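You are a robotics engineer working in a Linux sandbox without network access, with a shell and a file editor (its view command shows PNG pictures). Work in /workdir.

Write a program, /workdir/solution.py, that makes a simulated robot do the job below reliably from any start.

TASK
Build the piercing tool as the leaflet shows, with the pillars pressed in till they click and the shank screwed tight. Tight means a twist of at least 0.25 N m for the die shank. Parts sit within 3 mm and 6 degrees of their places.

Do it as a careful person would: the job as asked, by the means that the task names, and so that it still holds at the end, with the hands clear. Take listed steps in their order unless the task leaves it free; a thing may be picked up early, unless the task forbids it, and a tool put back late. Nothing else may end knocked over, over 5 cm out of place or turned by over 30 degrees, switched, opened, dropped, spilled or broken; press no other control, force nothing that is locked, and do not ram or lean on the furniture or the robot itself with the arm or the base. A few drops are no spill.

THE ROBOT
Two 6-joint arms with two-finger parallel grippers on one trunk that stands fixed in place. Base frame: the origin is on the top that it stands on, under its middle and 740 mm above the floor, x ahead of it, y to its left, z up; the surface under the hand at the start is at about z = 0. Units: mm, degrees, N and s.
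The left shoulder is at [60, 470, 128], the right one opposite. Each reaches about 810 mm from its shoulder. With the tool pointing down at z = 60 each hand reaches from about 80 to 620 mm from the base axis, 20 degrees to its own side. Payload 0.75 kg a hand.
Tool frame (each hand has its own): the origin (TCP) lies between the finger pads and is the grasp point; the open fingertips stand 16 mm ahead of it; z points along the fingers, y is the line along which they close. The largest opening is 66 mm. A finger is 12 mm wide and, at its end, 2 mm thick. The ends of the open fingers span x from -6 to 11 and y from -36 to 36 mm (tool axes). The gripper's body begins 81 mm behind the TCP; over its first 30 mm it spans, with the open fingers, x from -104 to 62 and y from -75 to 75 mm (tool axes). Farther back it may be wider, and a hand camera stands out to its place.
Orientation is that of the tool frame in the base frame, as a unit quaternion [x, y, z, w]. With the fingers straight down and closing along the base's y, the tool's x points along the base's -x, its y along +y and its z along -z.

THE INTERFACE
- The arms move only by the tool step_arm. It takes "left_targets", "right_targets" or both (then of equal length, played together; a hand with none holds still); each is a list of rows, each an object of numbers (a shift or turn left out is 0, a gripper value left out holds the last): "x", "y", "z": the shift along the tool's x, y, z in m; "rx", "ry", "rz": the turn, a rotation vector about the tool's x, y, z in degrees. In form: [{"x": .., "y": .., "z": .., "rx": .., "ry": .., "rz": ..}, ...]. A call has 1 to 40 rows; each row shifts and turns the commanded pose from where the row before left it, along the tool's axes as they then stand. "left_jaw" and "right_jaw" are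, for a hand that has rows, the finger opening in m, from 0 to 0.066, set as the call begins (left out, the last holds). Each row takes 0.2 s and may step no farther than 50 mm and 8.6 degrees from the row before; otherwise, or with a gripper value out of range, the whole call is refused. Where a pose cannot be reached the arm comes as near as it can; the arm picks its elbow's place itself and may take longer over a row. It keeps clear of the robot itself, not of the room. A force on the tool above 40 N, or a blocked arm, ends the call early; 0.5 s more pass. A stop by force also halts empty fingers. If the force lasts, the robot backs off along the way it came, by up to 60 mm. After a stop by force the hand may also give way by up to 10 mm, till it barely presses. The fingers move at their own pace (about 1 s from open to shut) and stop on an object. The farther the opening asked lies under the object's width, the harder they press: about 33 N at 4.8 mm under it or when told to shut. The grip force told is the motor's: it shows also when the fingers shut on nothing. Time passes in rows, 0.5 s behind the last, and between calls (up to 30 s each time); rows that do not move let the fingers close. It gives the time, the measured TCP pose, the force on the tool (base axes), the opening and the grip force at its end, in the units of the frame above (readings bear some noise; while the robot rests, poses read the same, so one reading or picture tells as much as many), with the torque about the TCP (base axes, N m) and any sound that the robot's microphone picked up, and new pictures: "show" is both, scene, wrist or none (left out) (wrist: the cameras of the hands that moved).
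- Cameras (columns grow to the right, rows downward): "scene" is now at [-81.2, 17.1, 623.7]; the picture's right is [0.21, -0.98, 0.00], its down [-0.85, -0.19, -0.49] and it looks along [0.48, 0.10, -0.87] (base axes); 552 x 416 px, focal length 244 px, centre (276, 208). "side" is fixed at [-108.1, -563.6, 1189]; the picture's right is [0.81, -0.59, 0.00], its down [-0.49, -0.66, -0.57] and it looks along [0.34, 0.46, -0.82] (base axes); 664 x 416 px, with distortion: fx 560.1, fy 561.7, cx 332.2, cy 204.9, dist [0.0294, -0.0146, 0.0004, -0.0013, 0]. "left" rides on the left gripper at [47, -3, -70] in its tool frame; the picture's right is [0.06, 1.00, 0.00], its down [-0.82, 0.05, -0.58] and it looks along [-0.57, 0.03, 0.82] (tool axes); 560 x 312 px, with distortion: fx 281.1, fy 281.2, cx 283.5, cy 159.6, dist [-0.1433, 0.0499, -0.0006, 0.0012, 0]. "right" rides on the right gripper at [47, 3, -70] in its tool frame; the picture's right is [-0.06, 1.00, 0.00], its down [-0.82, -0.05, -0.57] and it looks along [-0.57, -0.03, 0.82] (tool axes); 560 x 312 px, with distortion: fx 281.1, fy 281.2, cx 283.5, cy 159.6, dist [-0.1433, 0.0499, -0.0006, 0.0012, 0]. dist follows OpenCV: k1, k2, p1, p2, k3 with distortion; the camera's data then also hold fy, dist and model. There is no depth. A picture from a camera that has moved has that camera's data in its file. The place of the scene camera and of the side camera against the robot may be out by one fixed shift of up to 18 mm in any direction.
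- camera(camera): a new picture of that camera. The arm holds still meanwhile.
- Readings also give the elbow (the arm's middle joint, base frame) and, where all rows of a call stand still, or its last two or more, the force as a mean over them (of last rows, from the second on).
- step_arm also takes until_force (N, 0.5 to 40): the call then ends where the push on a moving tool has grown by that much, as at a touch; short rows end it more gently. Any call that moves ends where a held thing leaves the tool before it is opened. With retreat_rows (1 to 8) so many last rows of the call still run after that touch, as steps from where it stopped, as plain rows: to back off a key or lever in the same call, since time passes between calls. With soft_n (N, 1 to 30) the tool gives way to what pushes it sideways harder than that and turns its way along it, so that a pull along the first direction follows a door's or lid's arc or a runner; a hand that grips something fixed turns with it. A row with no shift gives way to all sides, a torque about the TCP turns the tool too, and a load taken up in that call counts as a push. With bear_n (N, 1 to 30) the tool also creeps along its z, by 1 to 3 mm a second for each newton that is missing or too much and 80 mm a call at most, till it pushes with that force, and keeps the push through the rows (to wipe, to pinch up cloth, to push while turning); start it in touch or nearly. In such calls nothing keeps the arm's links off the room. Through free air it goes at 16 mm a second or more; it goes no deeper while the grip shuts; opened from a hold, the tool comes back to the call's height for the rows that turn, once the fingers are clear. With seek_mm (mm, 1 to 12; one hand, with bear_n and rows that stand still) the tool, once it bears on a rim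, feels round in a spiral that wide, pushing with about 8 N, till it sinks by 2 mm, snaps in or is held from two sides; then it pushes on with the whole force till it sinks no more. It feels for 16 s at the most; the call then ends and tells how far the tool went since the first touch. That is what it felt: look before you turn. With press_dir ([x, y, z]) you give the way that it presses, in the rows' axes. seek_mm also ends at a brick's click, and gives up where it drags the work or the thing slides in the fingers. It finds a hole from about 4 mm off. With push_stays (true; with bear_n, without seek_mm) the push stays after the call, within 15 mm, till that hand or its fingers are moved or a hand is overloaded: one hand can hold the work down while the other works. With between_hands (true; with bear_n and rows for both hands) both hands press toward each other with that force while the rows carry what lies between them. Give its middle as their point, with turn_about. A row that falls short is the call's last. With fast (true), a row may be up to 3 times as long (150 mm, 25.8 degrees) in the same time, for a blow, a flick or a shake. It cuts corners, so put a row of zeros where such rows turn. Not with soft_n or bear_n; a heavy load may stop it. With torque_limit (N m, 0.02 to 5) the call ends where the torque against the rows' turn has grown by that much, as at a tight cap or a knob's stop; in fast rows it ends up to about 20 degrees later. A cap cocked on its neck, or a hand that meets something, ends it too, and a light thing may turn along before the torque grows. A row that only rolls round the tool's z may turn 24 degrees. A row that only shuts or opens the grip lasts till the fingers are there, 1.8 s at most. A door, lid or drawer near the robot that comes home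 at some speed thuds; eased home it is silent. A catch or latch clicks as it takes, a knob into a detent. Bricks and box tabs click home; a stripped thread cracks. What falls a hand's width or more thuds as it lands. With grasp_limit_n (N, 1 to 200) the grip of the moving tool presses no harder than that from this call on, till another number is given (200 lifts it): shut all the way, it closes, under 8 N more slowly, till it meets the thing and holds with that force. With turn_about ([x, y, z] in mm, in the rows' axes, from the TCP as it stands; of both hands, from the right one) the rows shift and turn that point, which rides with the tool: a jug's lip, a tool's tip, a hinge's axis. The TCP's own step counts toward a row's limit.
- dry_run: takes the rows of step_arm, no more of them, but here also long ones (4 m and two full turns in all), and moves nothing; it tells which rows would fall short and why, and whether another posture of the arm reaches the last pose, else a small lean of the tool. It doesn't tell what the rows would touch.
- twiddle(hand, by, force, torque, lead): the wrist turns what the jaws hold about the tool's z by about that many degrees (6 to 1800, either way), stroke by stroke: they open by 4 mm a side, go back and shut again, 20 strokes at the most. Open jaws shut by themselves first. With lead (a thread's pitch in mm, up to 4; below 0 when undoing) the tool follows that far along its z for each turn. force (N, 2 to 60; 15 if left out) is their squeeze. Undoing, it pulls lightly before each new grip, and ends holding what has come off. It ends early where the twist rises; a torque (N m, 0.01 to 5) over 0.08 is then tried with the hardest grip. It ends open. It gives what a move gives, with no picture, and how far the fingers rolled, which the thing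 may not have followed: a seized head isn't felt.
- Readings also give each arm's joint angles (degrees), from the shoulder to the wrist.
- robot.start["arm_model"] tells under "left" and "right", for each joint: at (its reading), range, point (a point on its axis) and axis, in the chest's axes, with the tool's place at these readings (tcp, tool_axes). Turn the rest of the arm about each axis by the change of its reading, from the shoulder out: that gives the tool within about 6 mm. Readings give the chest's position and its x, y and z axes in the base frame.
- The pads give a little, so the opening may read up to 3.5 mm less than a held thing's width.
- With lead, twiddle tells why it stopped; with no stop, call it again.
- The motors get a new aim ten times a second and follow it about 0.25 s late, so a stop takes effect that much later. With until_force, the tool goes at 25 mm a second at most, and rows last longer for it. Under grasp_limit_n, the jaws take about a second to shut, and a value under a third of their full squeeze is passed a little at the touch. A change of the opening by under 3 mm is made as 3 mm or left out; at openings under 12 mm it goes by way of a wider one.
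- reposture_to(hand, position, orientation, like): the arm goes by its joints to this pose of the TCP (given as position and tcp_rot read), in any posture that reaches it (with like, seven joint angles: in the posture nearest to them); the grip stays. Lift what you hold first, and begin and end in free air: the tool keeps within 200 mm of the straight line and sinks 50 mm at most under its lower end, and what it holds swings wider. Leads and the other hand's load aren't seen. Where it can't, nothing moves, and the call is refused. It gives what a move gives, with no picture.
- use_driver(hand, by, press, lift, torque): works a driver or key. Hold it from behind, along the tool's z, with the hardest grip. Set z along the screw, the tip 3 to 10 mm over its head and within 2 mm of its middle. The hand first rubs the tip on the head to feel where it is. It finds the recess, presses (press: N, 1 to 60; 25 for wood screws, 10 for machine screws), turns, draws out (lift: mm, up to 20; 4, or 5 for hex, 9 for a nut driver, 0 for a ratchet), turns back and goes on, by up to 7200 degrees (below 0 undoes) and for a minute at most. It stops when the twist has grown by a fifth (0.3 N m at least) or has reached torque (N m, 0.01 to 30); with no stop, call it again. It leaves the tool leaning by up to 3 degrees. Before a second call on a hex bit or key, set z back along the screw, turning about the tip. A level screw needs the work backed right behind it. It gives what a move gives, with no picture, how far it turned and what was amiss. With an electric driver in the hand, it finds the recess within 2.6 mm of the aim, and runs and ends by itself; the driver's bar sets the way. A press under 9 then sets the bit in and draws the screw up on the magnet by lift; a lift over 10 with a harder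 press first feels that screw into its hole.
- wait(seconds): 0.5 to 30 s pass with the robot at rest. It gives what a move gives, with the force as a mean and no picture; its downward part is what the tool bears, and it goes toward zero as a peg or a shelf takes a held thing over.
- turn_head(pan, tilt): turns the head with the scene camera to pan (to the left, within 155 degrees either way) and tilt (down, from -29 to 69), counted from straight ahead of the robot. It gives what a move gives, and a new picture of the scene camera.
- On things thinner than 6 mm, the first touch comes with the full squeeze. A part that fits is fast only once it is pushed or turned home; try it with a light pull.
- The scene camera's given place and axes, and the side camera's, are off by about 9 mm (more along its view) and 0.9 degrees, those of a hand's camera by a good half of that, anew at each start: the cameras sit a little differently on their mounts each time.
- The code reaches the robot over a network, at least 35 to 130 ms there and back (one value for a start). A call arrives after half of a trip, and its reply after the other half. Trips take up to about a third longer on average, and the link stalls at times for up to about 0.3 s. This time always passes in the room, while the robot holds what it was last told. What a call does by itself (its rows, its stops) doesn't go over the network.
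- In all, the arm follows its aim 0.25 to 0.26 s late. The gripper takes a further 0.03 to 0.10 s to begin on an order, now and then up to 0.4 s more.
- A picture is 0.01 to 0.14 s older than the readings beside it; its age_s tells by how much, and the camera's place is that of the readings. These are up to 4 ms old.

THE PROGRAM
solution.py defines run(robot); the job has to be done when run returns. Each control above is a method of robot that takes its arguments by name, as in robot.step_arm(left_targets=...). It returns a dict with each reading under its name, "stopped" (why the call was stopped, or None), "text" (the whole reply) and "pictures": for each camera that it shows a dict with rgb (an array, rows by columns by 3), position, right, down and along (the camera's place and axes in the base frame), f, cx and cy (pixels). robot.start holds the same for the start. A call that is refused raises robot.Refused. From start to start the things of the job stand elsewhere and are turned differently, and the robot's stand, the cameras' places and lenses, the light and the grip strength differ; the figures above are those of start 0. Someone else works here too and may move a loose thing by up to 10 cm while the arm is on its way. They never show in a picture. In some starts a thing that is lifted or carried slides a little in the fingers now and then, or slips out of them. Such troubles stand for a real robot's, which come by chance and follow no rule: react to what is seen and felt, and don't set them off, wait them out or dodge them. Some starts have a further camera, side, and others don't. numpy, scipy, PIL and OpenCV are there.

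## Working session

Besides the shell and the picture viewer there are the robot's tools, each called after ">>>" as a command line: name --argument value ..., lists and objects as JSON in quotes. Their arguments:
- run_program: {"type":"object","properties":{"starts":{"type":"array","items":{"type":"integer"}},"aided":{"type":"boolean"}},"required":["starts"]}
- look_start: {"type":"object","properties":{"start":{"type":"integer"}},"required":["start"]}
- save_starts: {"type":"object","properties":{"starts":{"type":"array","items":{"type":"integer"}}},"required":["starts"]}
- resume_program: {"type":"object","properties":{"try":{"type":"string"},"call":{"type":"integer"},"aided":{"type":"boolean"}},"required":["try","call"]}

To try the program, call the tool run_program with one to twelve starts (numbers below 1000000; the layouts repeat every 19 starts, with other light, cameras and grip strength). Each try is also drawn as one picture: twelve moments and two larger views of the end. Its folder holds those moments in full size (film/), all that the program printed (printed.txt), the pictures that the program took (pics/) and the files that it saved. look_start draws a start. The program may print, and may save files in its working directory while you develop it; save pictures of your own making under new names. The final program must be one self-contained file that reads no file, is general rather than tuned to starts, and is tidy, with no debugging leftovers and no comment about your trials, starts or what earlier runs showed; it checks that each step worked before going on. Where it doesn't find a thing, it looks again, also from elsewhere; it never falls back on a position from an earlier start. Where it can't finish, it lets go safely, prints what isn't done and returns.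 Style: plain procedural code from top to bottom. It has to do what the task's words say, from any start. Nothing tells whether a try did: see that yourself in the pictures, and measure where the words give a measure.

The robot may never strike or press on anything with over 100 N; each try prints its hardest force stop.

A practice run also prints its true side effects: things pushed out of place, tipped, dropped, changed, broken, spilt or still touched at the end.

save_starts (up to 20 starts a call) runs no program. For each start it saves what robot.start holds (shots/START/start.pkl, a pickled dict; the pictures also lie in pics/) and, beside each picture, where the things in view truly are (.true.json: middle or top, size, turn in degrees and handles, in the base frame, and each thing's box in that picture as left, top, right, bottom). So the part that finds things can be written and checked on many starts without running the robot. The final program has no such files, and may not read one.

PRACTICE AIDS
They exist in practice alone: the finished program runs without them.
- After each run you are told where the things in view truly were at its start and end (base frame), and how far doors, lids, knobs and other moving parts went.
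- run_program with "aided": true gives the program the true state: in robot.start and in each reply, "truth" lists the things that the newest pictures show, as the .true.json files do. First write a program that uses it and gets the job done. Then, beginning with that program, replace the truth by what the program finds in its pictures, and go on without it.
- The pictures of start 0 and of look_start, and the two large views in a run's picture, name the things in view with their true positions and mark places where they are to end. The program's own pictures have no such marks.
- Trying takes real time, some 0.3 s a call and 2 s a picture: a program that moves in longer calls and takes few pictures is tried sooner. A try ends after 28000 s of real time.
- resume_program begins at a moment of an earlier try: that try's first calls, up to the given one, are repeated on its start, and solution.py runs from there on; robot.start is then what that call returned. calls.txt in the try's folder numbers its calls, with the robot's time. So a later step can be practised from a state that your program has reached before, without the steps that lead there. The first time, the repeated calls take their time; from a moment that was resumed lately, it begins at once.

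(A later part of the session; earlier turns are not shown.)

```bash
cd /workdir; ls; wc -l src/*.py; cat src/a_base.py
```

```text
__pycache__
dev
pics
runs
shots
solution.py
src
start0
v
  313 src/a_base.py
  286 src/b_see.py
  190 src/c_move.py
  130 src/d_plan.py
   99 src/e_hands.py
   47 src/t1.py
   20 src/t2.py
  110 src/z_dbg.py
 1195 total
"""Builds the piercing tool with two soft, loosely calibrated arms.

Every hand picture is matched against edge models of the parts. One Kalman
filter turns these matches into the parts' poses and the arms' own errors.
Lengths are in mm and angles in degrees; poses are 4 x 4 matrices.
"""
import cv2
import numpy as np
from scipy.spatial.transform import Rotation

X, Y, Z = 0, 1, 2
BOTH = (1, -1)


class Record:
    """A plain bundle of named values."""

    def __init__(self, **values):
        self.__dict__.update(values)


class Trouble(Exception):
    """A step did not work out."""


world = Record()


# ---------------------------------------------------------------- poses

def shift(x=0.0, y=0.0, z=0.0):
    pose = np.zeros(np.broadcast(x, y, z).shape + (4, 4)) + np.eye(4)
    pose[..., X, 3], pose[..., Y, 3], pose[..., Z, 3] = x, y, z
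    return pose


def about(axis, degrees):
    angle = np.radians(degrees)
    i, j = (axis + 1) % 3, (axis + 2) % 3
    pose = np.zeros(np.shape(angle) + (4, 4)) + np.eye(4)
    pose[..., i, i] = pose[..., j, j] = np.cos(angle)
    pose[..., j, i], pose[..., i, j] = np.sin(angle), -np.sin(angle)
    return pose


def twist(step):
    """The pose for a shift followed by a rotation vector."""
    pose = shift(*step[:3])
    pose[:3, :3] = cv2.Rodrigues(np.radians(np.array(step[3:], float)))[0]
    return pose


def between(a, b):
    """The twist, in the axes of pose a, that leads to pose b."""
    pose = inverse(a) @ b
    return np.r_[pose[:3, 3], Rotation.from_matrix(pose[:3, :3]).as_rotvec(degrees=True)]


def inverse(pose):
    return np.linalg.inv(pose)


def carry(pose, points):
    return np.asarray(points) @ np.swapaxes(pose[..., :3, :3], -1, -2) + pose[..., None, :3, 3]


def adjoint(pose):
    """Restates a small twist of a frame in the axes in which `pose` gives it."""
    turn, place = pose[:3, :3], pose[:3, 3]
    lever = np.radians(np.cross(place, turn.T).T)
    return np.block([[turn, lever], [np.zeros((3, 3)), turn]])


def length(vectors):
    return np.linalg.norm(vectors, axis=-1)


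def heading(pose):
    return np.degrees(np.arctan2(pose[..., Y, X], pose[..., X, X]))


def lean(pose):
    return np.degrees(np.arccos(np.clip(pose[..., Z, Z], -1, 1)))


# ---------------------------------------------------------------- the parts

def slab(half_x, half_y, low, high, corner=0.0):
    return Record(round=False, half=np.array([half_x, half_y]),
                  low=low, high=high, corner=corner)


def rod(radius, low, high, top_bevel=0.0, foot_bevel=0.0):
    return Record(round=True, radius=radius, low=low, high=high,
                  top_bevel=top_bevel, foot_bevel=foot_bevel)


def pair(x, y, radius, z):
    return [(side * x, side * y, radius, z) for side in BOTH]


def kind(solids, holes, width=0.0, tips=0.0, mass=0.0):
    """`width` is what the fingers grip, `tips` how far above the foot they end."""
    return Record(solids=solids, holes=holes, width=width, tips=tips, mass=mass,
                  height=max(solid.high for solid in solids),
                  round=all(solid.round for solid in solids),
                  radius=max(s.radius if s.round else length(s.half) for s in solids))


KINDS = {
    'shoe': kind([slab(92, 42, 0, 24, 8)], pair(64, 0, 9.3, 24) + pair(32, 12, 5.3, 24)),
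    'rack': kind([slab(68, 42, 0, 22, 4)],
                 [(x, side * 23, radius, 22) for side in BOTH
                  for x, radius in ((0, 6.0), (48, 10.0), (-48, 4.7))]),
    'dowel': kind([rod(5, 0, 50, 1.2, 1.2)], [], 10, 29, 0.03),
    'block': kind([slab(42, 25, 0, 16, 3)], pair(15, 0, 8.4, 16) + pair(32, 12, 5.5, 16),
                  50, 3, 0.45),
    'button': kind([rod(8, 0, 22, 1.3)], [(0, 0, 4.3, 22)], 16, 15, 0.03),
    'bridge': kind([slab(42, 25, 8, 16.5, 3)],
                   pair(15, 0, 4.6, 16.5) + pair(32, 12, 5.4, 16.5), 50, 3, 0.25),
    'pillar': kind([rod(9, 0, 100, 2.9, 1.5)], [], 18, 42, 0.2),
    'spring': kind([rod(15.2, 0, 40)], [(0, 0, 9.5, 40)], 30, 16, 0.04),
    'bush': kind([rod(16, 0, 4.2), rod(12.3, 4.2, 23, 1.2)], [(0, 0, 9.4, 23)], 25, 7, 0.05),
    'plate': kind([slab(83, 25, 0, 12, 5), rod(5, 12, 34, 1)],
                  pair(64, 0, 13.1, 12) + pair(15, 0, 4.45, 12), 50, 2, 0.5),
    'punch': kind([rod(3.9, 0, 30), rod(6.4, 30, 38)], [], 13, 31, 0.02),
    'shank': kind([rod(22.5, 0, 8), rod(13, 8, 42, 2)], [], 26, 18, 0.2),
}
PARTS = (['shoe', 'rack', 'block', 'bridge', 'plate', 'shank']
         + ['dowel', 'button', 'pillar', 'spring', 'bush', 'punch'] * 2)


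# ---------------------------------------------------------------- the arms

UPPER_ARM, FOREARM, HAND = 305.85, 300.0, 199.7
LOWEST = np.array([-170, -85, 15, -100, 15, -168])
HIGHEST = np.array([170, 78, 150, 100, 120, 168])
STIFFNESS = np.array([43, 265, 227, 10.4, 37, 10.4])   # N m per radian

# An arm's errors: joint zeros, mounting, tool, a part that varies from place
# to place, sag under its own weight, and the lengths of its two long links.
ZERO, BASE, TOOL, LOCAL, FLEX, LINK = (slice(*ends) for ends in (
    (0, 6), (6, 12), (12, 18), (18, 24), (24, 27), (27, 29)))
ARM_DOUBT = np.array([1.2, 1.2, 1.2, 3, 1.5, 1.5] + [4] * 3 + [0.5] * 3 + [0.8] * 3 + [0.3] * 3
                     + [0.6] * 3 + [0.15, 0.15, 0.4] + [0.6, 2, 2] + [2, 2])


def forward(angles, links=(0, 0)):
    """The hand's pose from the shoulder. Elbow angles count from straight."""
    waist, shoulder, elbow, roll, pitch, spin = np.moveaxis(angles, -1, 0)
    return (about(Z, waist) @ about(Y, shoulder) @ shift(z=UPPER_ARM + links[0])
            @ about(Y, elbow) @ shift(z=FOREARM + links[1])
            @ about(Z, roll) @ about(Y, pitch) @ about(Z, spin) @ shift(z=HAND))


def backward(pose, links=(0, 0)):
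    """Joint angles for a pose from the shoulder; too far off, the elbow is straight."""
    upper, fore = UPPER_ARM + links[0], FOREARM + links[1]
    x, y, z = np.moveaxis(pose[..., :3, 3] - HAND * pose[..., :3, Z], -1, 0)
    elbow = np.arccos(np.clip((x * x + y * y + z * z - upper ** 2 - fore ** 2)
                              / (2 * upper * fore), -1, 1))
    shoulder = (np.arctan2(np.hypot(x, y), z)
                - np.arctan2(fore * np.sin(elbow), upper + fore * np.cos(elbow)))
    waist = np.arctan2(y, x)
    wrist = about(Y, -np.degrees(shoulder + elbow)) @ about(Z, -np.degrees(waist)) @ pose
    return np.degrees(np.stack([waist, shoulder, elbow,
                                np.arctan2(wrist[..., Y, Z], wrist[..., X, Z]),
                                np.arccos(np.clip(wrist[..., Z, Z], -1, 1)),
                                np.arctan2(wrist[..., Z, Y], -wrist[..., Z, X])], -1))


def weights(angles, load=0.0):
    """The weight of the arm and its load as a moment on each joint, in kg m."""
    _, shoulder, elbow, roll, pitch, _ = np.radians(np.moveaxis(angles, -1, 0))
    fore = shoulder + elbow
    hand = (0.072 + 0.21 * load) * (np.sin(fore) * np.cos(pitch)
                                    + np.cos(fore) * np.sin(pitch) * np.cos(roll))
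    on_elbow = (0.375 + 0.3 * load) * np.sin(fore) + hand
    on_shoulder = (0.667 + 0.306 * load) * np.sin(shoulder) + on_elbow
    none = 0 * hand
    return np.stack([none, on_shoulder, on_elbow, none, hand, none], -1)


def sag(errors, angles, load):
    flex = np.zeros(6)
    flex[[1, 2, 4]] = errors[FLEX]
    return errors[ZERO] + flex * weights(angles, load)


def hand_pose(arm, angles=None, errors=None):
    """Where the hand truly is at these readings of the motors."""
    angles = arm.angles if angles is None else angles
    errors = arm.errors if errors is None else errors
    true = angles
    for _ in range(3):
        true = angles + sag(errors, true, arm.load)
    return (arm.shoulder @ twist(errors[BASE]) @ forward(true, errors[LINK])
            @ twist(errors[TOOL] + errors[LOCAL]))


def angles_for(arm, poses):
    """The readings of the motors at which the hand truly has these poses."""
    errors = arm.errors
    true = backward(inverse(arm.shoulder @ twist(errors[BASE])) @ poses
                    @ inverse(twist(errors[TOOL] + errors[LOCAL])), errors[LINK])
    return true - sag(errors, true, arm.load)


def within_reach(angles, spare=0.0):
    return ((angles > LOWEST + spare) & (angles < HIGHEST - spare)).all(-1)


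# ---------------------------------------------------------------- the filter

def set_up(robot):
    world.robot = robot
    world.random = np.random.default_rng(0)
    world.arms, world.parts, world.clutter = [], [], []
    size = len(ARM_DOUBT)
    for number, name in enumerate(('left', 'right')):
        world.arms.append(Record(
            name=name, side=BOTH[number], shoulder=shift(60, 470 * BOTH[number], 128),
            slot=np.arange(size) + number * size, errors=np.zeros(size), last_look=None,
            held=None, load=0.0, play=np.zeros((6, 2)),
            play_doubt=np.tile(np.diag([0.06, 0.01]), (6, 1, 1))))
    for number, name in enumerate(PARTS):
        world.parts.append(Record(name=name, kind=KINDS[name], pose=None, on=None, built=False,
                                  slot=np.arange(6) + 2 * size + 6 * number))
    world.shoe, world.rack = world.parts[:2]
    world.doubt = np.diag(np.r_[ARM_DOUBT, ARM_DOUBT, np.ones(6 * len(PARTS))] ** 2)
    take_in(robot.start)
    for arm in world.arms:
        reading = arm.shoulder @ forward(arm.angles)
        arm.camera = inverse(reading) @ camera_pose(robot.start['pictures'][arm.name])


def take_in(reply):
    world.reply = reply
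    for arm in world.arms:
        pose = shift(*reply[arm.name + '_position'])
        pose[:3, :3] = Rotation.from_quat(reply[arm.name + '_tcp_rot']).as_matrix()
        arm.angles = backward(inverse(arm.shoulder) @ pose)
        arm.opening = reply[arm.name + '_grip_width']
        arm.force = np.array(reply.get(arm.name + '_mean force', reply[arm.name + '_wrist_force']))


def pose_of(thing):
    """The pose of a part or a hand in the base frame; None stands for the table."""
    if thing is None:
        return np.eye(4)
    return hand_pose(thing) if thing in world.arms else pose_of(thing.on) @ thing.pose


def slope_of(thing):
    """How the filter's state moves a part or a hand, as a twist in its own axes."""
    slope = np.zeros((6, len(world.doubt)))
    if thing in world.arms:
        pose = hand_pose(thing)
        for index, step in zip(thing.slot, 0.01 * np.eye(len(thing.slot))):
            slope[:, index] = between(pose, hand_pose(thing, errors=thing.errors + step)) / 0.01
    elif thing is not None:
        slope = adjoint(inverse(thing.pose)) @ slope_of(thing.on)
        slope[:, thing.slot] += np.eye(6)
    return slope


def placed_parts():
    return [part for part in world.parts if part.pose is not None]


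def put(part, on, pose, doubt):
    """Forgets what was known of a part and gives it a new pose on its carrier."""
    part.on, part.pose = on, pose
    world.doubt[part.slot] = world.doubt[:, part.slot] = 0
    loosen(part, doubt)


def loosen(part, doubt):
    world.doubt[part.slot, part.slot] += np.square(doubt)


def hand_over(part, carrier):
    """From now on the part moves with another carrier; it stays where it is."""
    pose = inverse(pose_of(carrier)) @ pose_of(part)
    change = np.eye(len(world.doubt))
    change[part.slot] = slope_of(part) - adjoint(inverse(pose)) @ slope_of(carrier)
    world.doubt = change @ world.doubt @ change.T
    part.on, part.pose = carrier, pose


def learn(slope, before, found, after):
    """Takes in that a twist with covariance `before` was `found` with covariance `after`."""
    gain = np.linalg.solve(before, slope @ world.doubt).T
    step = gain @ found
    world.doubt -= gain @ (before - after) @ gain.T
    world.doubt = (world.doubt + world.doubt.T) / 2
    for arm in world.arms:
        arm.errors = arm.errors + step[arm.slot]
    for part in placed_parts():
        part.pose = part.pose @ twist(step[part.slot])


def forget_local_error(arm):
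    """An arm's local error fades with the way that it has gone."""
    if arm.last_look is not None:
        way = length((arm.angles - arm.last_look) / [25, 25, 40, 50, 50, 90])
        keep, slot = np.exp(-way), arm.slot[LOCAL]
        arm.errors[LOCAL] *= keep
        world.doubt[slot] *= keep
        world.doubt[:, slot] *= keep
        world.doubt[slot, slot] += (1 - keep ** 2) * ARM_DOUBT[LOCAL] ** 2
    arm.last_look = arm.angles
```

```bash
cd /workdir; cat src/b_see.py
```

```text
# ---------------------------------------------------------------- edges in pictures

def camera_pose(picture):
    pose = shift(*picture['position'])
    axes = np.array([picture['right'], picture['down'], picture['along']]).T
    pose[:3, :3] = Rotation.from_matrix(axes).as_matrix()
    return pose


def make_view(picture):
    image = cv2.GaussianBlur(picture['rgb'].astype(np.float32), (0, 0), 0.6) + 12
    return Record(image=image, free=np.ones(image.shape[:2], np.uint8), ridges=None,
                  focus=np.array([picture['f'], picture.get('fy', picture['f'])]),
                  centre=np.array([picture['cx'], picture['cy']]),
                  lens=np.array(picture.get('dist', np.zeros(5))))


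def project(view, points):
    """Pixels of points that are given in the camera's axes."""
    depth = np.maximum(points[..., Z], 5)
    x, y = points[..., X] / depth, points[..., Y] / depth
    k1, k2, p1, p2, _ = view.lens
    r = np.minimum(x * x + y * y, 3)
    bend = 1 + r * (k1 + k2 * r)
    return np.stack([x * bend + 2 * p1 * x * y + p2 * (r + 2 * x * x),
                     y * bend + 2 * p2 * x * y + p1 * (r + 2 * y * y)], -1) * view.focus + view.centre


def sample(image, pixels):
    pixels = pixels.astype(np.float32)
    return cv2.remap(image, pixels[..., 0], pixels[..., 1], cv2.INTER_LINEAR,
                     borderMode=cv2.BORDER_REPLICATE)


def in_sight(view, pixels):
    size = np.array(view.free.shape[::-1])
    at = np.clip(pixels, 0, size - 1).round().astype(int)
    return ((pixels > 3) & (pixels < size - 4)).all(-1) & (view.free[at[..., 1], at[..., 0]] > 0)


def ring(x, y, radius, z, count=24):
    """Points of an edge, each with its direction."""
    angle = (np.arange(count) + 0.5) * 2 * np.pi / count
    cos, sin, none = np.cos(angle), np.sin(angle), np.zeros(count)
    return np.c_[x + radius * cos, y + radius * sin, z + none, -sin, cos, none]


def line(a, b):
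    a, way = np.array(a, float), np.subtract(b, a)
    count = int(np.clip(2 * np.sqrt(length(way)), 4, 22))
    steps = (np.arange(count)[:, None] + 0.5) / count
    return np.c_[a + steps * way, np.tile(way / length(way), (count, 1))]


def edges_of(shape, eye):
    """The edges of a part, and its outline as seen from `eye`."""
    edges = [ring(*hole) for hole in shape.holes]
    for solid in shape.solids:
        if solid.round:
            top, foot = solid.high - solid.top_bevel, solid.low + solid.foot_bevel
            edges += [ring(0, 0, solid.radius, top), ring(0, 0, solid.radius, foot)]
            if solid.top_bevel:
                edges.append(ring(0, 0, solid.radius - solid.top_bevel, solid.high))
            spread = np.arccos(min(1, solid.radius / length(eye[:2])))
            for side in BOTH:
                angle = np.arctan2(eye[Y], eye[X]) + side * spread
                x, y = solid.radius * np.cos(angle), solid.radius * np.sin(angle)
                edges.append(line((x, y, foot), (x, y, top)))
        else:
            (x, y), corner = solid.half, solid.corner
            for z in (solid.low, solid.high):
                for side in BOTH:
                    edges += [line((corner - x, side * y, z), (x - corner, side * y, z)),
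                              line((side * x, corner - y, z), (side * x, y - corner, z))]
    return np.vstack(edges)


def hidden_by(shape, points, eye, grow):
    """Whether the part lies between the eye and each point (both in its axes)."""
    rays = eye - points
    rays[abs(rays) < 1e-9] = 1e-9
    hidden = np.zeros(len(points), bool)
    for solid in shape.solids:
        if solid.round:
            bounds = [(Z, solid.low + 0.8 * solid.foot_bevel, solid.high - 0.8 * solid.top_bevel)]
        else:
            bounds = [(Z, solid.low, solid.high)] + [(a, -solid.half[a], solid.half[a]) for a in (X, Y)]
        enter, leave = 0.0, 1.0
        for axis, low, high in bounds:
            ends = (np.array([[low - grow], [high + grow]]) - points[:, axis]) / rays[:, axis]
            enter, leave = np.maximum(enter, ends.min(0)), np.minimum(leave, ends.max(0))
        hit = enter < leave
        if solid.round:
            at, way = points[:, :2], rays[:, :2]
            nearest = np.clip(-(at * way).sum(1) / (way * way).sum(1), enter, leave)
            hit &= length(at + nearest[:, None] * way) < solid.radius + grow
        hidden |= hit
    return hidden


def visible_edges(view, shape, pose, others):
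    """Edge points that the camera sees. Poses are in the camera's axes."""
    eye = inverse(pose)[:3, 3]
    edges = edges_of(shape, eye)
    edges = edges[~hidden_by(shape, edges[:, :3], eye, -0.25)]
    points = carry(pose, edges[:, :3])
    seen = (points[:, Z] > 20) & in_sight(view, project(view, points))
    for other, other_pose in others:
        if seen.any():
            into = inverse(other_pose)
            seen[seen] = ~hidden_by(other, carry(into, points[seen]), into[:3, 3], -0.1)
    return edges[seen]


def in_picture(view, edges, pose):
    """Pixels and normals of edge points, and how a twist of the pose moves them."""
    points = edges[:, :3]
    nudges = ([points, points + 0.01 * edges[:, 3:]] + [points + 0.01 * axis for axis in np.eye(3)]
              + [points + np.radians(0.01) * np.cross(axis, points) for axis in np.eye(3)])
    pixels = project(view, carry(pose, np.array(nudges)))
    moves = (pixels[1:] - pixels[0]) / 0.01
    normals = moves[0][:, ::-1] * [1, -1] / (length(moves[0])[:, None] + 1e-9)
    return pixels[0], normals, moves[1:]


def contrast(change):
    """The strength of a change in colour; a change of hue counts more than one of light."""
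    grey = change.mean(-1)
    return np.sqrt(grey ** 2 + 6 * np.square(change - grey[..., None]).mean(-1))


def nearest_edges(view, pixels, normals, blur):
    """How far along each normal the picture has an edge, and how clear it is."""
    reach = np.ceil(2.5 * blur) + 1
    steps = np.arange(-reach, reach + 0.1, 0.5)
    colours = sample(view.image, pixels[:, None] + steps[:, None] * normals[:, None])
    middle = len(steps) // 2
    light = colours[:, middle - 4:middle + 5].mean(1)[:, None]
    ridge = contrast((colours[:, 2:] - colours[:, :-2]) / light)
    before, here, after, steps = ridge[:, :-2], ridge[:, 1:-1], ridge[:, 2:], steps[2:-2]
    score = ((here >= after) & (here > before)) * np.minimum(here, 0.12)
    score = score * np.exp(-0.5 * (steps / (1.3 * blur)) ** 2)
    best = np.arange(len(pixels)), score.argmax(1)
    bend = np.minimum(before[best] - 2 * here[best] + after[best], -1e-9)
    offsets = steps[best[1]] + 0.25 * np.clip((before[best] - after[best]) / bend, -1, 1)
    return offsets, (score[best] > 0) * np.clip((here[best] - 0.012) / 0.06, 0, 1)


def ridges_of(view):
    """Maps of edge strength, one for each of eight directions."""
    if view.ridges is None:
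        light = np.log(view.image)
        across, down = (cv2.Sobel(light, cv2.CV_32F, *order) / 8 for order in ((1, 0), (0, 1)))
        maps = [contrast(across * np.float32(np.cos(a)) + down * np.float32(np.sin(a)))
                for a in np.arange(8) * np.pi / 8]
        view.ridges = np.array([cv2.GaussianBlur(np.minimum(m, 0.07) / 0.07 * view.free, (0, 0), 1.0)
                                for m in maps])
    return view.ridges


def rough_fit(view, edges, pose, doubt):
    """The best of a narrowing cloud of twists drawn from the covariance `doubt`."""
    pixels, normals, moves = in_picture(view, edges, pose)
    ridges = ridges_of(view)
    way = np.round(np.arctan2(normals[:, 1], normals[:, 0]) * 8 / np.pi).astype(int) % 8
    root = np.linalg.cholesky(doubt)
    cloud = np.zeros((1, 6))
    for spread, count in ((1.3, 2400), (0.35, 40), (0.12, 30), (0.04, 20)):
        cloud = np.repeat(cloud, count, 0)
        cloud += spread * world.random.standard_normal(cloud.shape)
        at = pixels + np.tensordot(cloud @ root.T, moves, 1)
        at = np.clip(at, 0, np.array(view.free.shape[::-1]) - 1).round().astype(int)
        score = ridges[way, at[..., 1], at[..., 0]].mean(1) - 0.003 * np.square(cloud).sum(1)
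        cloud = cloud[np.argsort(-score)[:20]]
    return root @ cloud[0]


def fine_fit(view, edges, pose, doubt, step, blurs):
    """Pulls the edges onto the picture's: the twist, its covariance and the share that fit."""
    prior = np.linalg.inv(doubt)
    for blur in blurs:
        pixels, normals, moves = in_picture(view, edges, pose @ twist(step))
        offsets, clear = nearest_edges(view, pixels, normals, blur)
        slope = (moves * normals).sum(-1).T
        change = np.zeros(6)
        for _ in range(4):
            miss = offsets - slope @ change
            weight = clear / (1 + (miss / (0.6 * blur)) ** 2) ** 2 / (0.9 * blur) ** 2
            known = slope.T @ (weight[:, None] * slope) + prior
            change = np.linalg.solve(known, slope.T @ (weight * offsets) - prior @ step)
        step = step + change
    return step, np.linalg.inv(known), float(np.mean(clear * (abs(miss) < 0.9)))


def fit_part(view, shape, pose, doubt, others):
    """Finds a part near its expected pose in the camera's axes; None if too little shows."""
    edges = visible_edges(view, shape, pose, others)
    if len(edges) < 16:
        return None
    moves = in_picture(view, edges, pose)[2]
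    spread = np.sqrt(np.einsum('inp,ij,jnp->', moves, doubt, moves) / len(edges) / 2)
    step, blurs = np.zeros(6), (2, 1.5, 1, 1)
    if spread > 1.5:
        step = rough_fit(view, edges, pose, doubt)
        step = fine_fit(view, edges, pose, doubt, step, (3, 2, 1.5) if spread > 6 else (1.5,))[0]
        edges, blurs = visible_edges(view, shape, pose @ twist(step), others), (1.5, 1, 1)
        if len(edges) < 16:
            return None
    step, after, share = fine_fit(view, edges, pose, doubt, step, blurs)
    return Record(step=step, after=after, share=share, count=len(edges), spread=spread,
                  surprise=np.sqrt(step @ np.linalg.solve(doubt, step)))


# ---------------------------------------------------------------- the hand cameras

# Corners of a finger, from its inner face: tip, far edge and outer edge.
TIP_NEAR, TIP_FAR, TIP_OUTER = (8.4, 0, 14.8), (-1.4, 0, 14.8), (8.4, 2.3, 14.8)
FAR_EDGE, OUTER_EDGE = (-14.25, 3.55, -21.2), (14.8, 15.2, -16.2)
PAD_X, TIP_Z = 3.0, 15.5
FIT_NOISE = np.diag(np.square([0.12, 0.12, 0.2, 0.12, 0.12, 0.06]))


def on_finger(points, side, opening):
    return (np.array(points, float) + [0, opening / 2, 0]) * [1, side, 1]


def find_fingers(arm, picture):
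    """Finds the camera's true place on the hand from the fingers' dark outline."""
    view = make_view(picture)
    outline = ((TIP_NEAR, TIP_FAR), (TIP_FAR, FAR_EDGE), (OUTER_EDGE, TIP_OUTER))
    edges = np.vstack([line(*on_finger(ends, side, arm.opening)[::-side])
                       for side in BOTH for ends in outline])
    pose = inverse(arm.camera)
    normals = in_picture(view, edges, pose)[1]
    trials = np.mgrid[-12:12.1, -12:12.1, -24:24.1:1.5].reshape(3, -1).T
    pixels = project(view, carry(pose, edges[:, :3]) + trials[:, None])
    light = cv2.GaussianBlur(np.log(view.image.mean(2)), (0, 0), 2)
    rise = sample(light, pixels + 1.5 * normals) - sample(light, pixels - 1.5 * normals)
    pose = shift(*trials[np.clip(rise, -0.1, 0.5).mean(1).argmax()]) @ pose
    doubt = np.diag(np.square([5, 5, 5, 0.3, 0.3, 0.3]))
    step, _, share = fine_fit(view, edges, pose, doubt, np.zeros(6), (3, 2, 1.5, 1, 1))
    return inverse(pose @ twist(step)), share


def hand_view(arm, picture):
    """A hand camera's view, with the fingers masked out."""
    view = make_view(picture)
    outline = [(-23, 6, -45), FAR_EDGE, TIP_FAR, TIP_NEAR, TIP_OUTER, OUTER_EDGE,
               (14.8, 45, -16.2), (14.8, 110, -16.2), (-70, 160, -45), (-70, 6, -65)]
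    for side in BOTH:
        pixels = project(view, carry(inverse(arm.camera), on_finger(outline, side, arm.opening)))
        cv2.fillPoly(view.free, [pixels.round().astype(np.int32)], 0)
    view.free = cv2.erode(view.free, np.ones((5, 5), np.uint8))
    return view


def study(arm, view):
    """Matches all parts that should be in view, and notes for each how well it fits."""
    forget_local_error(arm)
    hand_slope = slope_of(arm)
    for part in world.parts:
        part.fit = None
    for part in sorted(placed_parts(), key=lambda p: (p.on is not arm, -p.kind.radius)):
        into = inverse(hand_pose(arm) @ arm.camera)
        pose = into @ pose_of(part)
        if len(visible_edges(view, part.kind, pose, [])) < 16:
            continue
        others = [(other.kind, into @ pose_of(other)) for other in placed_parts() if other is not part]
        slope = slope_of(part) - adjoint(inverse(arm.camera @ pose)) @ hand_slope
        doubt = slope @ world.doubt @ slope.T + FIT_NOISE
        part.fit = fit_part(view, part.kind, pose, doubt, others)
        if was_seen(part):
            learn(slope, doubt, part.fit.step, part.fit.after)


def was_seen(part):
    return part.fit is not None and part.fit.share > 0.42 and part.fit.surprise < 6


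def look(arm):
    send(arm, [arm.aim], show='wrist')
    view = hand_view(arm, world.reply['pictures'][arm.name])
    study(arm, view)
    return view
```

```bash
cd /workdir; cat src/c_move.py src/d_plan.py
```

```text
# ---------------------------------------------------------------- moving an arm

ROW_KEYS = ('x', 'y', 'z', 'rx', 'ry', 'rz')


def compliance(angles):
    """How many degrees each joint gives for each newton on the TCP, by base axis."""
    places = forward(np.vstack([angles, angles + 0.01 * np.eye(6)]))[:, :3, 3]
    levers = np.degrees(places[1:] - places[0]) / 0.01 / 1000
    return np.degrees(levers / STIFFNESS[:, None])


def dead_band(arm, angles):
    """A joint rests while its aim leads it by `middle` plus or minus `half`."""
    middle = (arm.play[:, 0] - weights(angles) * [0, 1.3, 1.3, 0, 2.0, 0]
              + compliance(angles)[:, Z] * 9.81 * arm.load)
    half = (arm.play[:, 1] + [0.26, 0.3, 0.3, 0.12, 0.08, 0.3]
            + abs(weights(angles, arm.load)) * [0, 0.55, 0, 0, 0, 0])
    return middle, np.maximum(half, 0.03)


def learn_dead_band(arm, miss, sides, way):
    """Corrects the dead band of each joint that slid by what it fell short of its goal."""
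    drift = np.diag([0.015 + 0.1 * way, 0.004 + 0.01 * way]) ** 2
    for joint, scatter in enumerate([0.06, 0.09, 0.15, 0.18, 0.2, 0.2]):
        doubt = arm.play_doubt[joint] + drift
        if abs(sides[joint]) == 1:
            slope = np.array([1, sides[joint]])
            gain = doubt @ slope / (slope @ doubt @ slope + scatter ** 2)
            arm.play[joint] += gain * np.clip(miss[joint], -0.8, 0.8)
            doubt = doubt - np.outer(gain, slope @ doubt)
        arm.play_doubt[joint] = doubt


def take_aim(arm):
    """Gives the arm a known aim that holds it where it is."""
    arm.aim, arm.pushing = arm.angles + dead_band(arm, arm.angles)[0], 0
    pose = arm.shoulder @ forward(arm.aim)
    take_in(world.robot.reposture_to(
        hand=arm.name, position=pose[:3, 3].tolist(), like=list(world.reply[arm.name + '_joint angles']),
        orientation=Rotation.from_matrix(pose[:3, :3]).as_quat().tolist()))


def send(arm, aims, jaw=None, **options):
    """Plays joint aims as rows. Returns False if the robot stopped short."""
    rows, last = [], arm.aim
    for aim in aims:
        step = between(forward(last), forward(aim))
        count = int(max(length(step[:3]) / 42, length(step[3:]) / 7.8)) + 1
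        poses = forward(np.linspace(last, aim, count + 1))
        rows += [dict(zip(ROW_KEYS, (between(a, b) / [1000, 1000, 1000, 1, 1, 1]).tolist()))
                 for a, b in zip(poses, poses[1:])]
        last = aim
    if jaw is not None:
        options[arm.name + '_jaw'] = float(np.clip(jaw, 0, 66)) / 1000
    for first in range(0, len(rows), 40):
        take_in(world.robot.step_arm(**{arm.name + '_targets': rows[first:first + 40]}, **options))
        if world.reply['stopped'] or any('out of reach' in key for key in world.reply):
            take_aim(arm)
            return False
    arm.aim = last
    return True


def drive(arm, path, jaw=None, rest=1, push=None, shake=0.0):
    """Leads the joints through a path of readings, ahead of their friction.

    `push` is a downward force to build up; with it the hand is taken to be in touch.
    `shake` swings the wrist's aim round by so many degrees, which frees a part that binds.
    """
    middle, half = dead_band(arm, arm.angles)
    sides = np.clip((arm.aim - arm.angles - middle - arm.pushing) / half, -1, 1)
    start, last, aims = arm.angles, arm.angles, []
    for row, angles in enumerate(path, 1):
        middle, half = dead_band(arm, angles)
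        arm.pushing = -compliance(angles)[:, Z] * (push or 0) * min(1, 3 * row / len(path))
        sides = np.clip(sides + (angles - last) / [0.03, 0.06, 0.05, 0.1, 0.1, 0.15], -1, 1)
        leads = np.clip(sides + 2 * arm.pushing / half, -1, 1)
        swing = shake * min(1, row / 2, (len(path) - row) / 3) * np.exp(1.3j * row)
        aims.append(angles + middle + half * leads + arm.pushing + [0, 0, 0, 1.2 * swing.real, swing.imag, 0])
        last = angles
    done = send(arm, aims + aims[-1:] * rest, jaw)
    if done and push is None:
        learn_dead_band(arm, last - arm.angles, sides, min(1, length(last - start) / 20))
    return done


def relax(arm, jaw=None, rows=2):
    """Takes all strain off the joints, so that the hand stays where it is."""
    arm.pushing = 0
    send(arm, [arm.angles + dead_band(arm, arm.angles)[0]] * rows, jaw)


def eased(count):
    """Shares of a way that begin and end slowly."""
    share = np.arange(1, count + 1) / count
    return share * share * (3 - 2 * share)


def glide(arm, goal, pace=12.0, rows=2, **options):
    """Moves the hand along a straight line, by about `pace` mm a row."""
    start = hand_pose(arm)
    way = between(start, goal)
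    count = int(max(length(way[:3]) / pace, length(way[3:]) / 3)) + rows
    path = angles_for(arm, np.array([start @ twist(way * share) for share in eased(count)]))
    if not within_reach(path[-1], -4):
        raise Trouble(f'the {arm.name} hand cannot reach')
    return drive(arm, path, **options)


def lenient(arm, goal, point):
    """The goal for `point` on the hand, without turns too small for the wrist to make."""
    turn = between(goal, hand_pose(arm))[3:]
    return goal @ shift(*point) @ twist(np.r_[0, 0, 0, np.clip(turn, -0.3, 0.3)]) @ shift(*-point)


def settle(arm, goal, point, within, tries=4):
    """Corrects the hand till `point` on it is level with its goal or right above it."""
    for _ in range(tries):
        miss = (carry(goal, [point]) - carry(hand_pose(arm), [point]))[0]
        if length(miss * [1, 1, within / 2]) < within and length(between(goal, hand_pose(arm))[3:]) < 1:
            return
        glide(arm, lenient(arm, goal, point), pace=3)


def raised(arm, pose, height):
    """Joint angles with the hand at least that high, drawn in if it has to be."""
    pose = shift(z=max(0, height - pose[Z, 3])) @ pose
    wrist = pose[:3, 3] - HAND * pose[:3, Z] - arm.shoulder[:3, 3]
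    reach = np.sqrt(max(588 ** 2 - wrist[Z] ** 2, 1))
    if height and length(wrist[:2]) > reach:
        pose = shift(*wrist[:2] * (reach / length(wrist[:2]) - 1)) @ pose
    return angles_for(arm, pose)


def true_poses(arm, angles):
    return hand_pose(arm, np.asarray(angles))


def route(arm, goal, opening):
    """The lowest way through joint space that keeps clear of everything."""
    start, end = hand_pose(arm), angles_for(arm, goal)
    things = obstacles()
    points, pads = hand_points(arm, opening)
    ends = np.array([start, goal])
    tight = np.minimum(clearance(ends, points, pads, things), 3) - 1.5
    best = None
    for height in (0, 70, 100, 130, 160, 190, 220, 260, 300):
        corners = [arm.angles] + [raised(arm, pose, height) for pose in ends if pose[Z, 3] < height - 5] + [end]
        if not within_reach(np.array(corners[1:]), -4).all():
            continue
        path = np.vstack([np.linspace(a, b, 3 + int(abs(b - a).max() / 1.5))
                          for a, b in zip(corners, corners[1:])])
        poses = true_poses(arm, path)
        gone = np.r_[0, np.cumsum(length(np.diff(carry(poses, [(0, 0, 0), (60, 0, 0)]), axis=0)).max(1))]
        wanted = np.minimum(np.minimum(tight[0] + 0.3 * gone, tight[1] + 0.3 * (gone[-1] - gone)), 20)
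        spare = (clearance(poses, points, pads, things) - wanted).min()
        if best is None or spare > best[0]:
            best = spare, corners
        if spare >= 0:
            break
    if best is None or best[0] < -12:
        raise Trouble(f'the {arm.name} hand has no free way')
    return best[1]


def travel(arm, goal, jaw=None):
    """Takes the hand to a pose through free air."""
    corners = route(arm, goal, max(arm.opening, jaw or 0))
    path = []
    for a, b in zip(corners, corners[1:]):
        way = between(*true_poses(arm, [a, b]))
        count = int(max(length(way[:3]) / 24, abs(b - a)[:5].max() / 4, abs(b - a)[5] / 5, length(way[3:]) / 5))
        path += [a + share * (b - a) for share in eased(count + 3)]
    if not drive(arm, path, jaw, rest=3):
        raise Trouble(f'the {arm.name} arm was stopped: {world.reply["text"][:200]}')


def over(arm, x, y, z, tilt=0.0, turn=0.0):
    """A hand pose that faces away from the shoulder, the fingers tilted outward."""
    facing = np.degrees(np.arctan2(y - arm.shoulder[Y, 3], x - arm.shoulder[X, 3]))
    return shift(x, y, z) @ about(Z, facing + turn) @ about(Y, 180 - tilt)


def park(arm):
    goal = over(arm, 320, 430 * arm.side, 260)
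    if length(goal[:3, 3] - hand_pose(arm)[:3, 3]) > 30:
        travel(arm, goal)


# ---------------------------------------------------------------- keeping clear

def grid(xs, ys, zs):
    return np.stack(np.meshgrid(xs, ys, zs), -1).reshape(-1, 3).astype(float)


def finger_points():
    """Points on one finger, from its inner face."""
    points = []
    for z in (15.5, 12, 8, 4, 0, -6, -13, -21, -30, -40, -52, -66):
        back = 15.5 - z
        xs = np.linspace(-1.4 - 0.36 * back, 8.4 + 0.2 * back, 3 + int(back > 6) + int(back > 30))
        points.append(grid(xs, np.linspace(0, 2.3 + 0.44 * back, 2 + int(back > 30)), [z]))
    return np.vstack(points)


FINGER = finger_points()
BODY = np.vstack([grid(np.linspace(-35, 35, 6), np.linspace(-75, 75, 11), [-81]),
                  grid(np.linspace(-104, -48, 5), np.linspace(-32, 32, 5), [-81]),
                  grid([44, 62], [-14, 0, 14], [-81, -62]),
                  grid([-110, 62], [-32, 32], [-115, -150]),
                  grid([-35, 35], [-75, 75], [-115]),
                  grid([-45, 45], [-45, 45], [-170, -220])])


def surface_of(shape):
    points = []
    for solid in shape.solids:
        for z in np.linspace(solid.low, solid.high, 2 + int((solid.high - solid.low) / 20)):
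            if solid.round:
                points.append(ring(0, 0, solid.radius, z, 10)[:, :3])
            else:
                points.append(grid(*(np.linspace(-h, h, 2 + int(h / 6)) for h in solid.half), [z]))
    return np.vstack(points)


def hand_points(arm, opening):
    """Points on the hand and on what it holds, and the extra room that each needs."""
    points = [BODY] + [on_finger(FINGER, side, opening) for side in BOTH]
    if arm is not None and arm.held is not None:
        points.append(carry(arm.held.pose, surface_of(arm.held.kind)))
    points = np.vstack(points)
    return points, np.where(np.arange(len(points)) < len(BODY), 5.0, 0.0)


def obstacles(without=None):
    return world.clutter + [(part.kind, pose_of(part)) for part in placed_parts()
                            if part.on not in world.arms and part is not without]


def clearance(poses, points, pads, things):
    """For each pose, the least distance of its points to the things and the table."""
    at = carry(poses, points)
    room = at[..., Z].copy()
    for shape, pose in things:
        middle = carry(pose, [(0, 0, shape.height / 2)])[0]
        near = length(poses[..., :3, 3] - middle) < np.hypot(shape.radius, shape.height / 2) + 230
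        if not near.any():
            continue
        local = carry(inverse(pose), at[near])
        for solid in shape.solids:
            if solid.round:
                aside = np.hypot(local[..., X], local[..., Y]) - solid.radius
            else:
                x, y = abs(local[..., X]) - solid.half[X], abs(local[..., Y]) - solid.half[Y]
                aside = np.hypot(np.maximum(x, 0), np.maximum(y, 0)) + np.minimum(np.maximum(x, y), 0)
            above = np.maximum(solid.low - local[..., Z], local[..., Z] - solid.high)
            gap = np.hypot(np.maximum(aside, 0), np.maximum(above, 0)) + np.minimum(np.maximum(aside, above), 0)
            room[near] = np.minimum(room[near], gap)
    return (room - pads).min(-1)


# ---------------------------------------------------------------- choosing a grip

TILTS = (0, 8, 16, 24, 32, 40)
GRIP_POINT = np.array([3.5, 0, 11])


def grip_pose(tips, tilt, yaw):
    """The hand's pose on an upright part, its lowest corner `tips` above the foot."""
    angle = np.radians(tilt)
    height = tips + 4.5 * np.cos(angle) + 4.9 * abs(np.sin(angle))
    return about(Z, yaw) @ shift(z=height) @ about(Y, 180 - tilt) @ shift(*-GRIP_POINT)


def yaws_of(shape):
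    return np.arange(0, 360, 15.0) if shape.round else np.array([0.0, 180.0])


def strain(arm, poses, opening, rise, back, things):
    """How awkward each hand pose is, with room to rise and to back off; inf if it cannot be."""
    cost = np.full(len(poses), np.inf)
    stages = np.array([shift(z=rise * share) @ poses for share in (0, 0.3, 0.65, 1)]
                      + [poses @ shift(z=-back * share) for share in (0.3, 1)])
    angles = angles_for(arm, stages)
    able = within_reach(angles, 3).all(0)
    if able.any():
        points, pads = hand_points(None, opening)
        room = clearance(stages[:, able], points, pads, things).min(0)
        angles = angles[:, able]
        cost[able] = (np.where(room > 0.8, 3 / np.maximum(room, 0.8), np.inf)
                      + np.square(np.maximum(0, 32 - angles[..., 2].min(0)) / 12)
                      + np.square(np.maximum(0, angles[..., 2].max(0) - 125) / 12)
                      + np.square(angles[0, :, 5] / 130) + np.square(angles[0, :, 3] / 50))
    return cost


def best_move(part, source, goal, rise_out, rise_in):
    """The best arm and grip for taking an upright part from one pose to another."""
    shape, things = part.kind, obstacles(part)
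    yaws = yaws_of(shape)
    best = Record(cost=np.inf)
    for tilt in TILTS:
        toll = (tilt / 16) ** 2
        if toll >= best.cost or shape.tips * np.sin(np.radians(tilt)) > 23:
            break
        grips = grip_pose(shape.tips, tilt, yaws)
        for arm in world.arms:
            taking = strain(arm, source @ grips, shape.width + 14, rise_out,
                            shape.height - shape.tips + 12, things)
            if taking.min() == np.inf:
                continue
            giving = strain(arm, goal @ grips, shape.width + 6, rise_in, 25, things)
            cost = toll + taking.min() + giving.min()
            if cost < best.cost:
                best = Record(cost=cost, arm=arm, tilt=tilt, grip=grips[taking.argmin()],
                              turn=yaws[giving.argmin()] - yaws[taking.argmin()])
    return best
```

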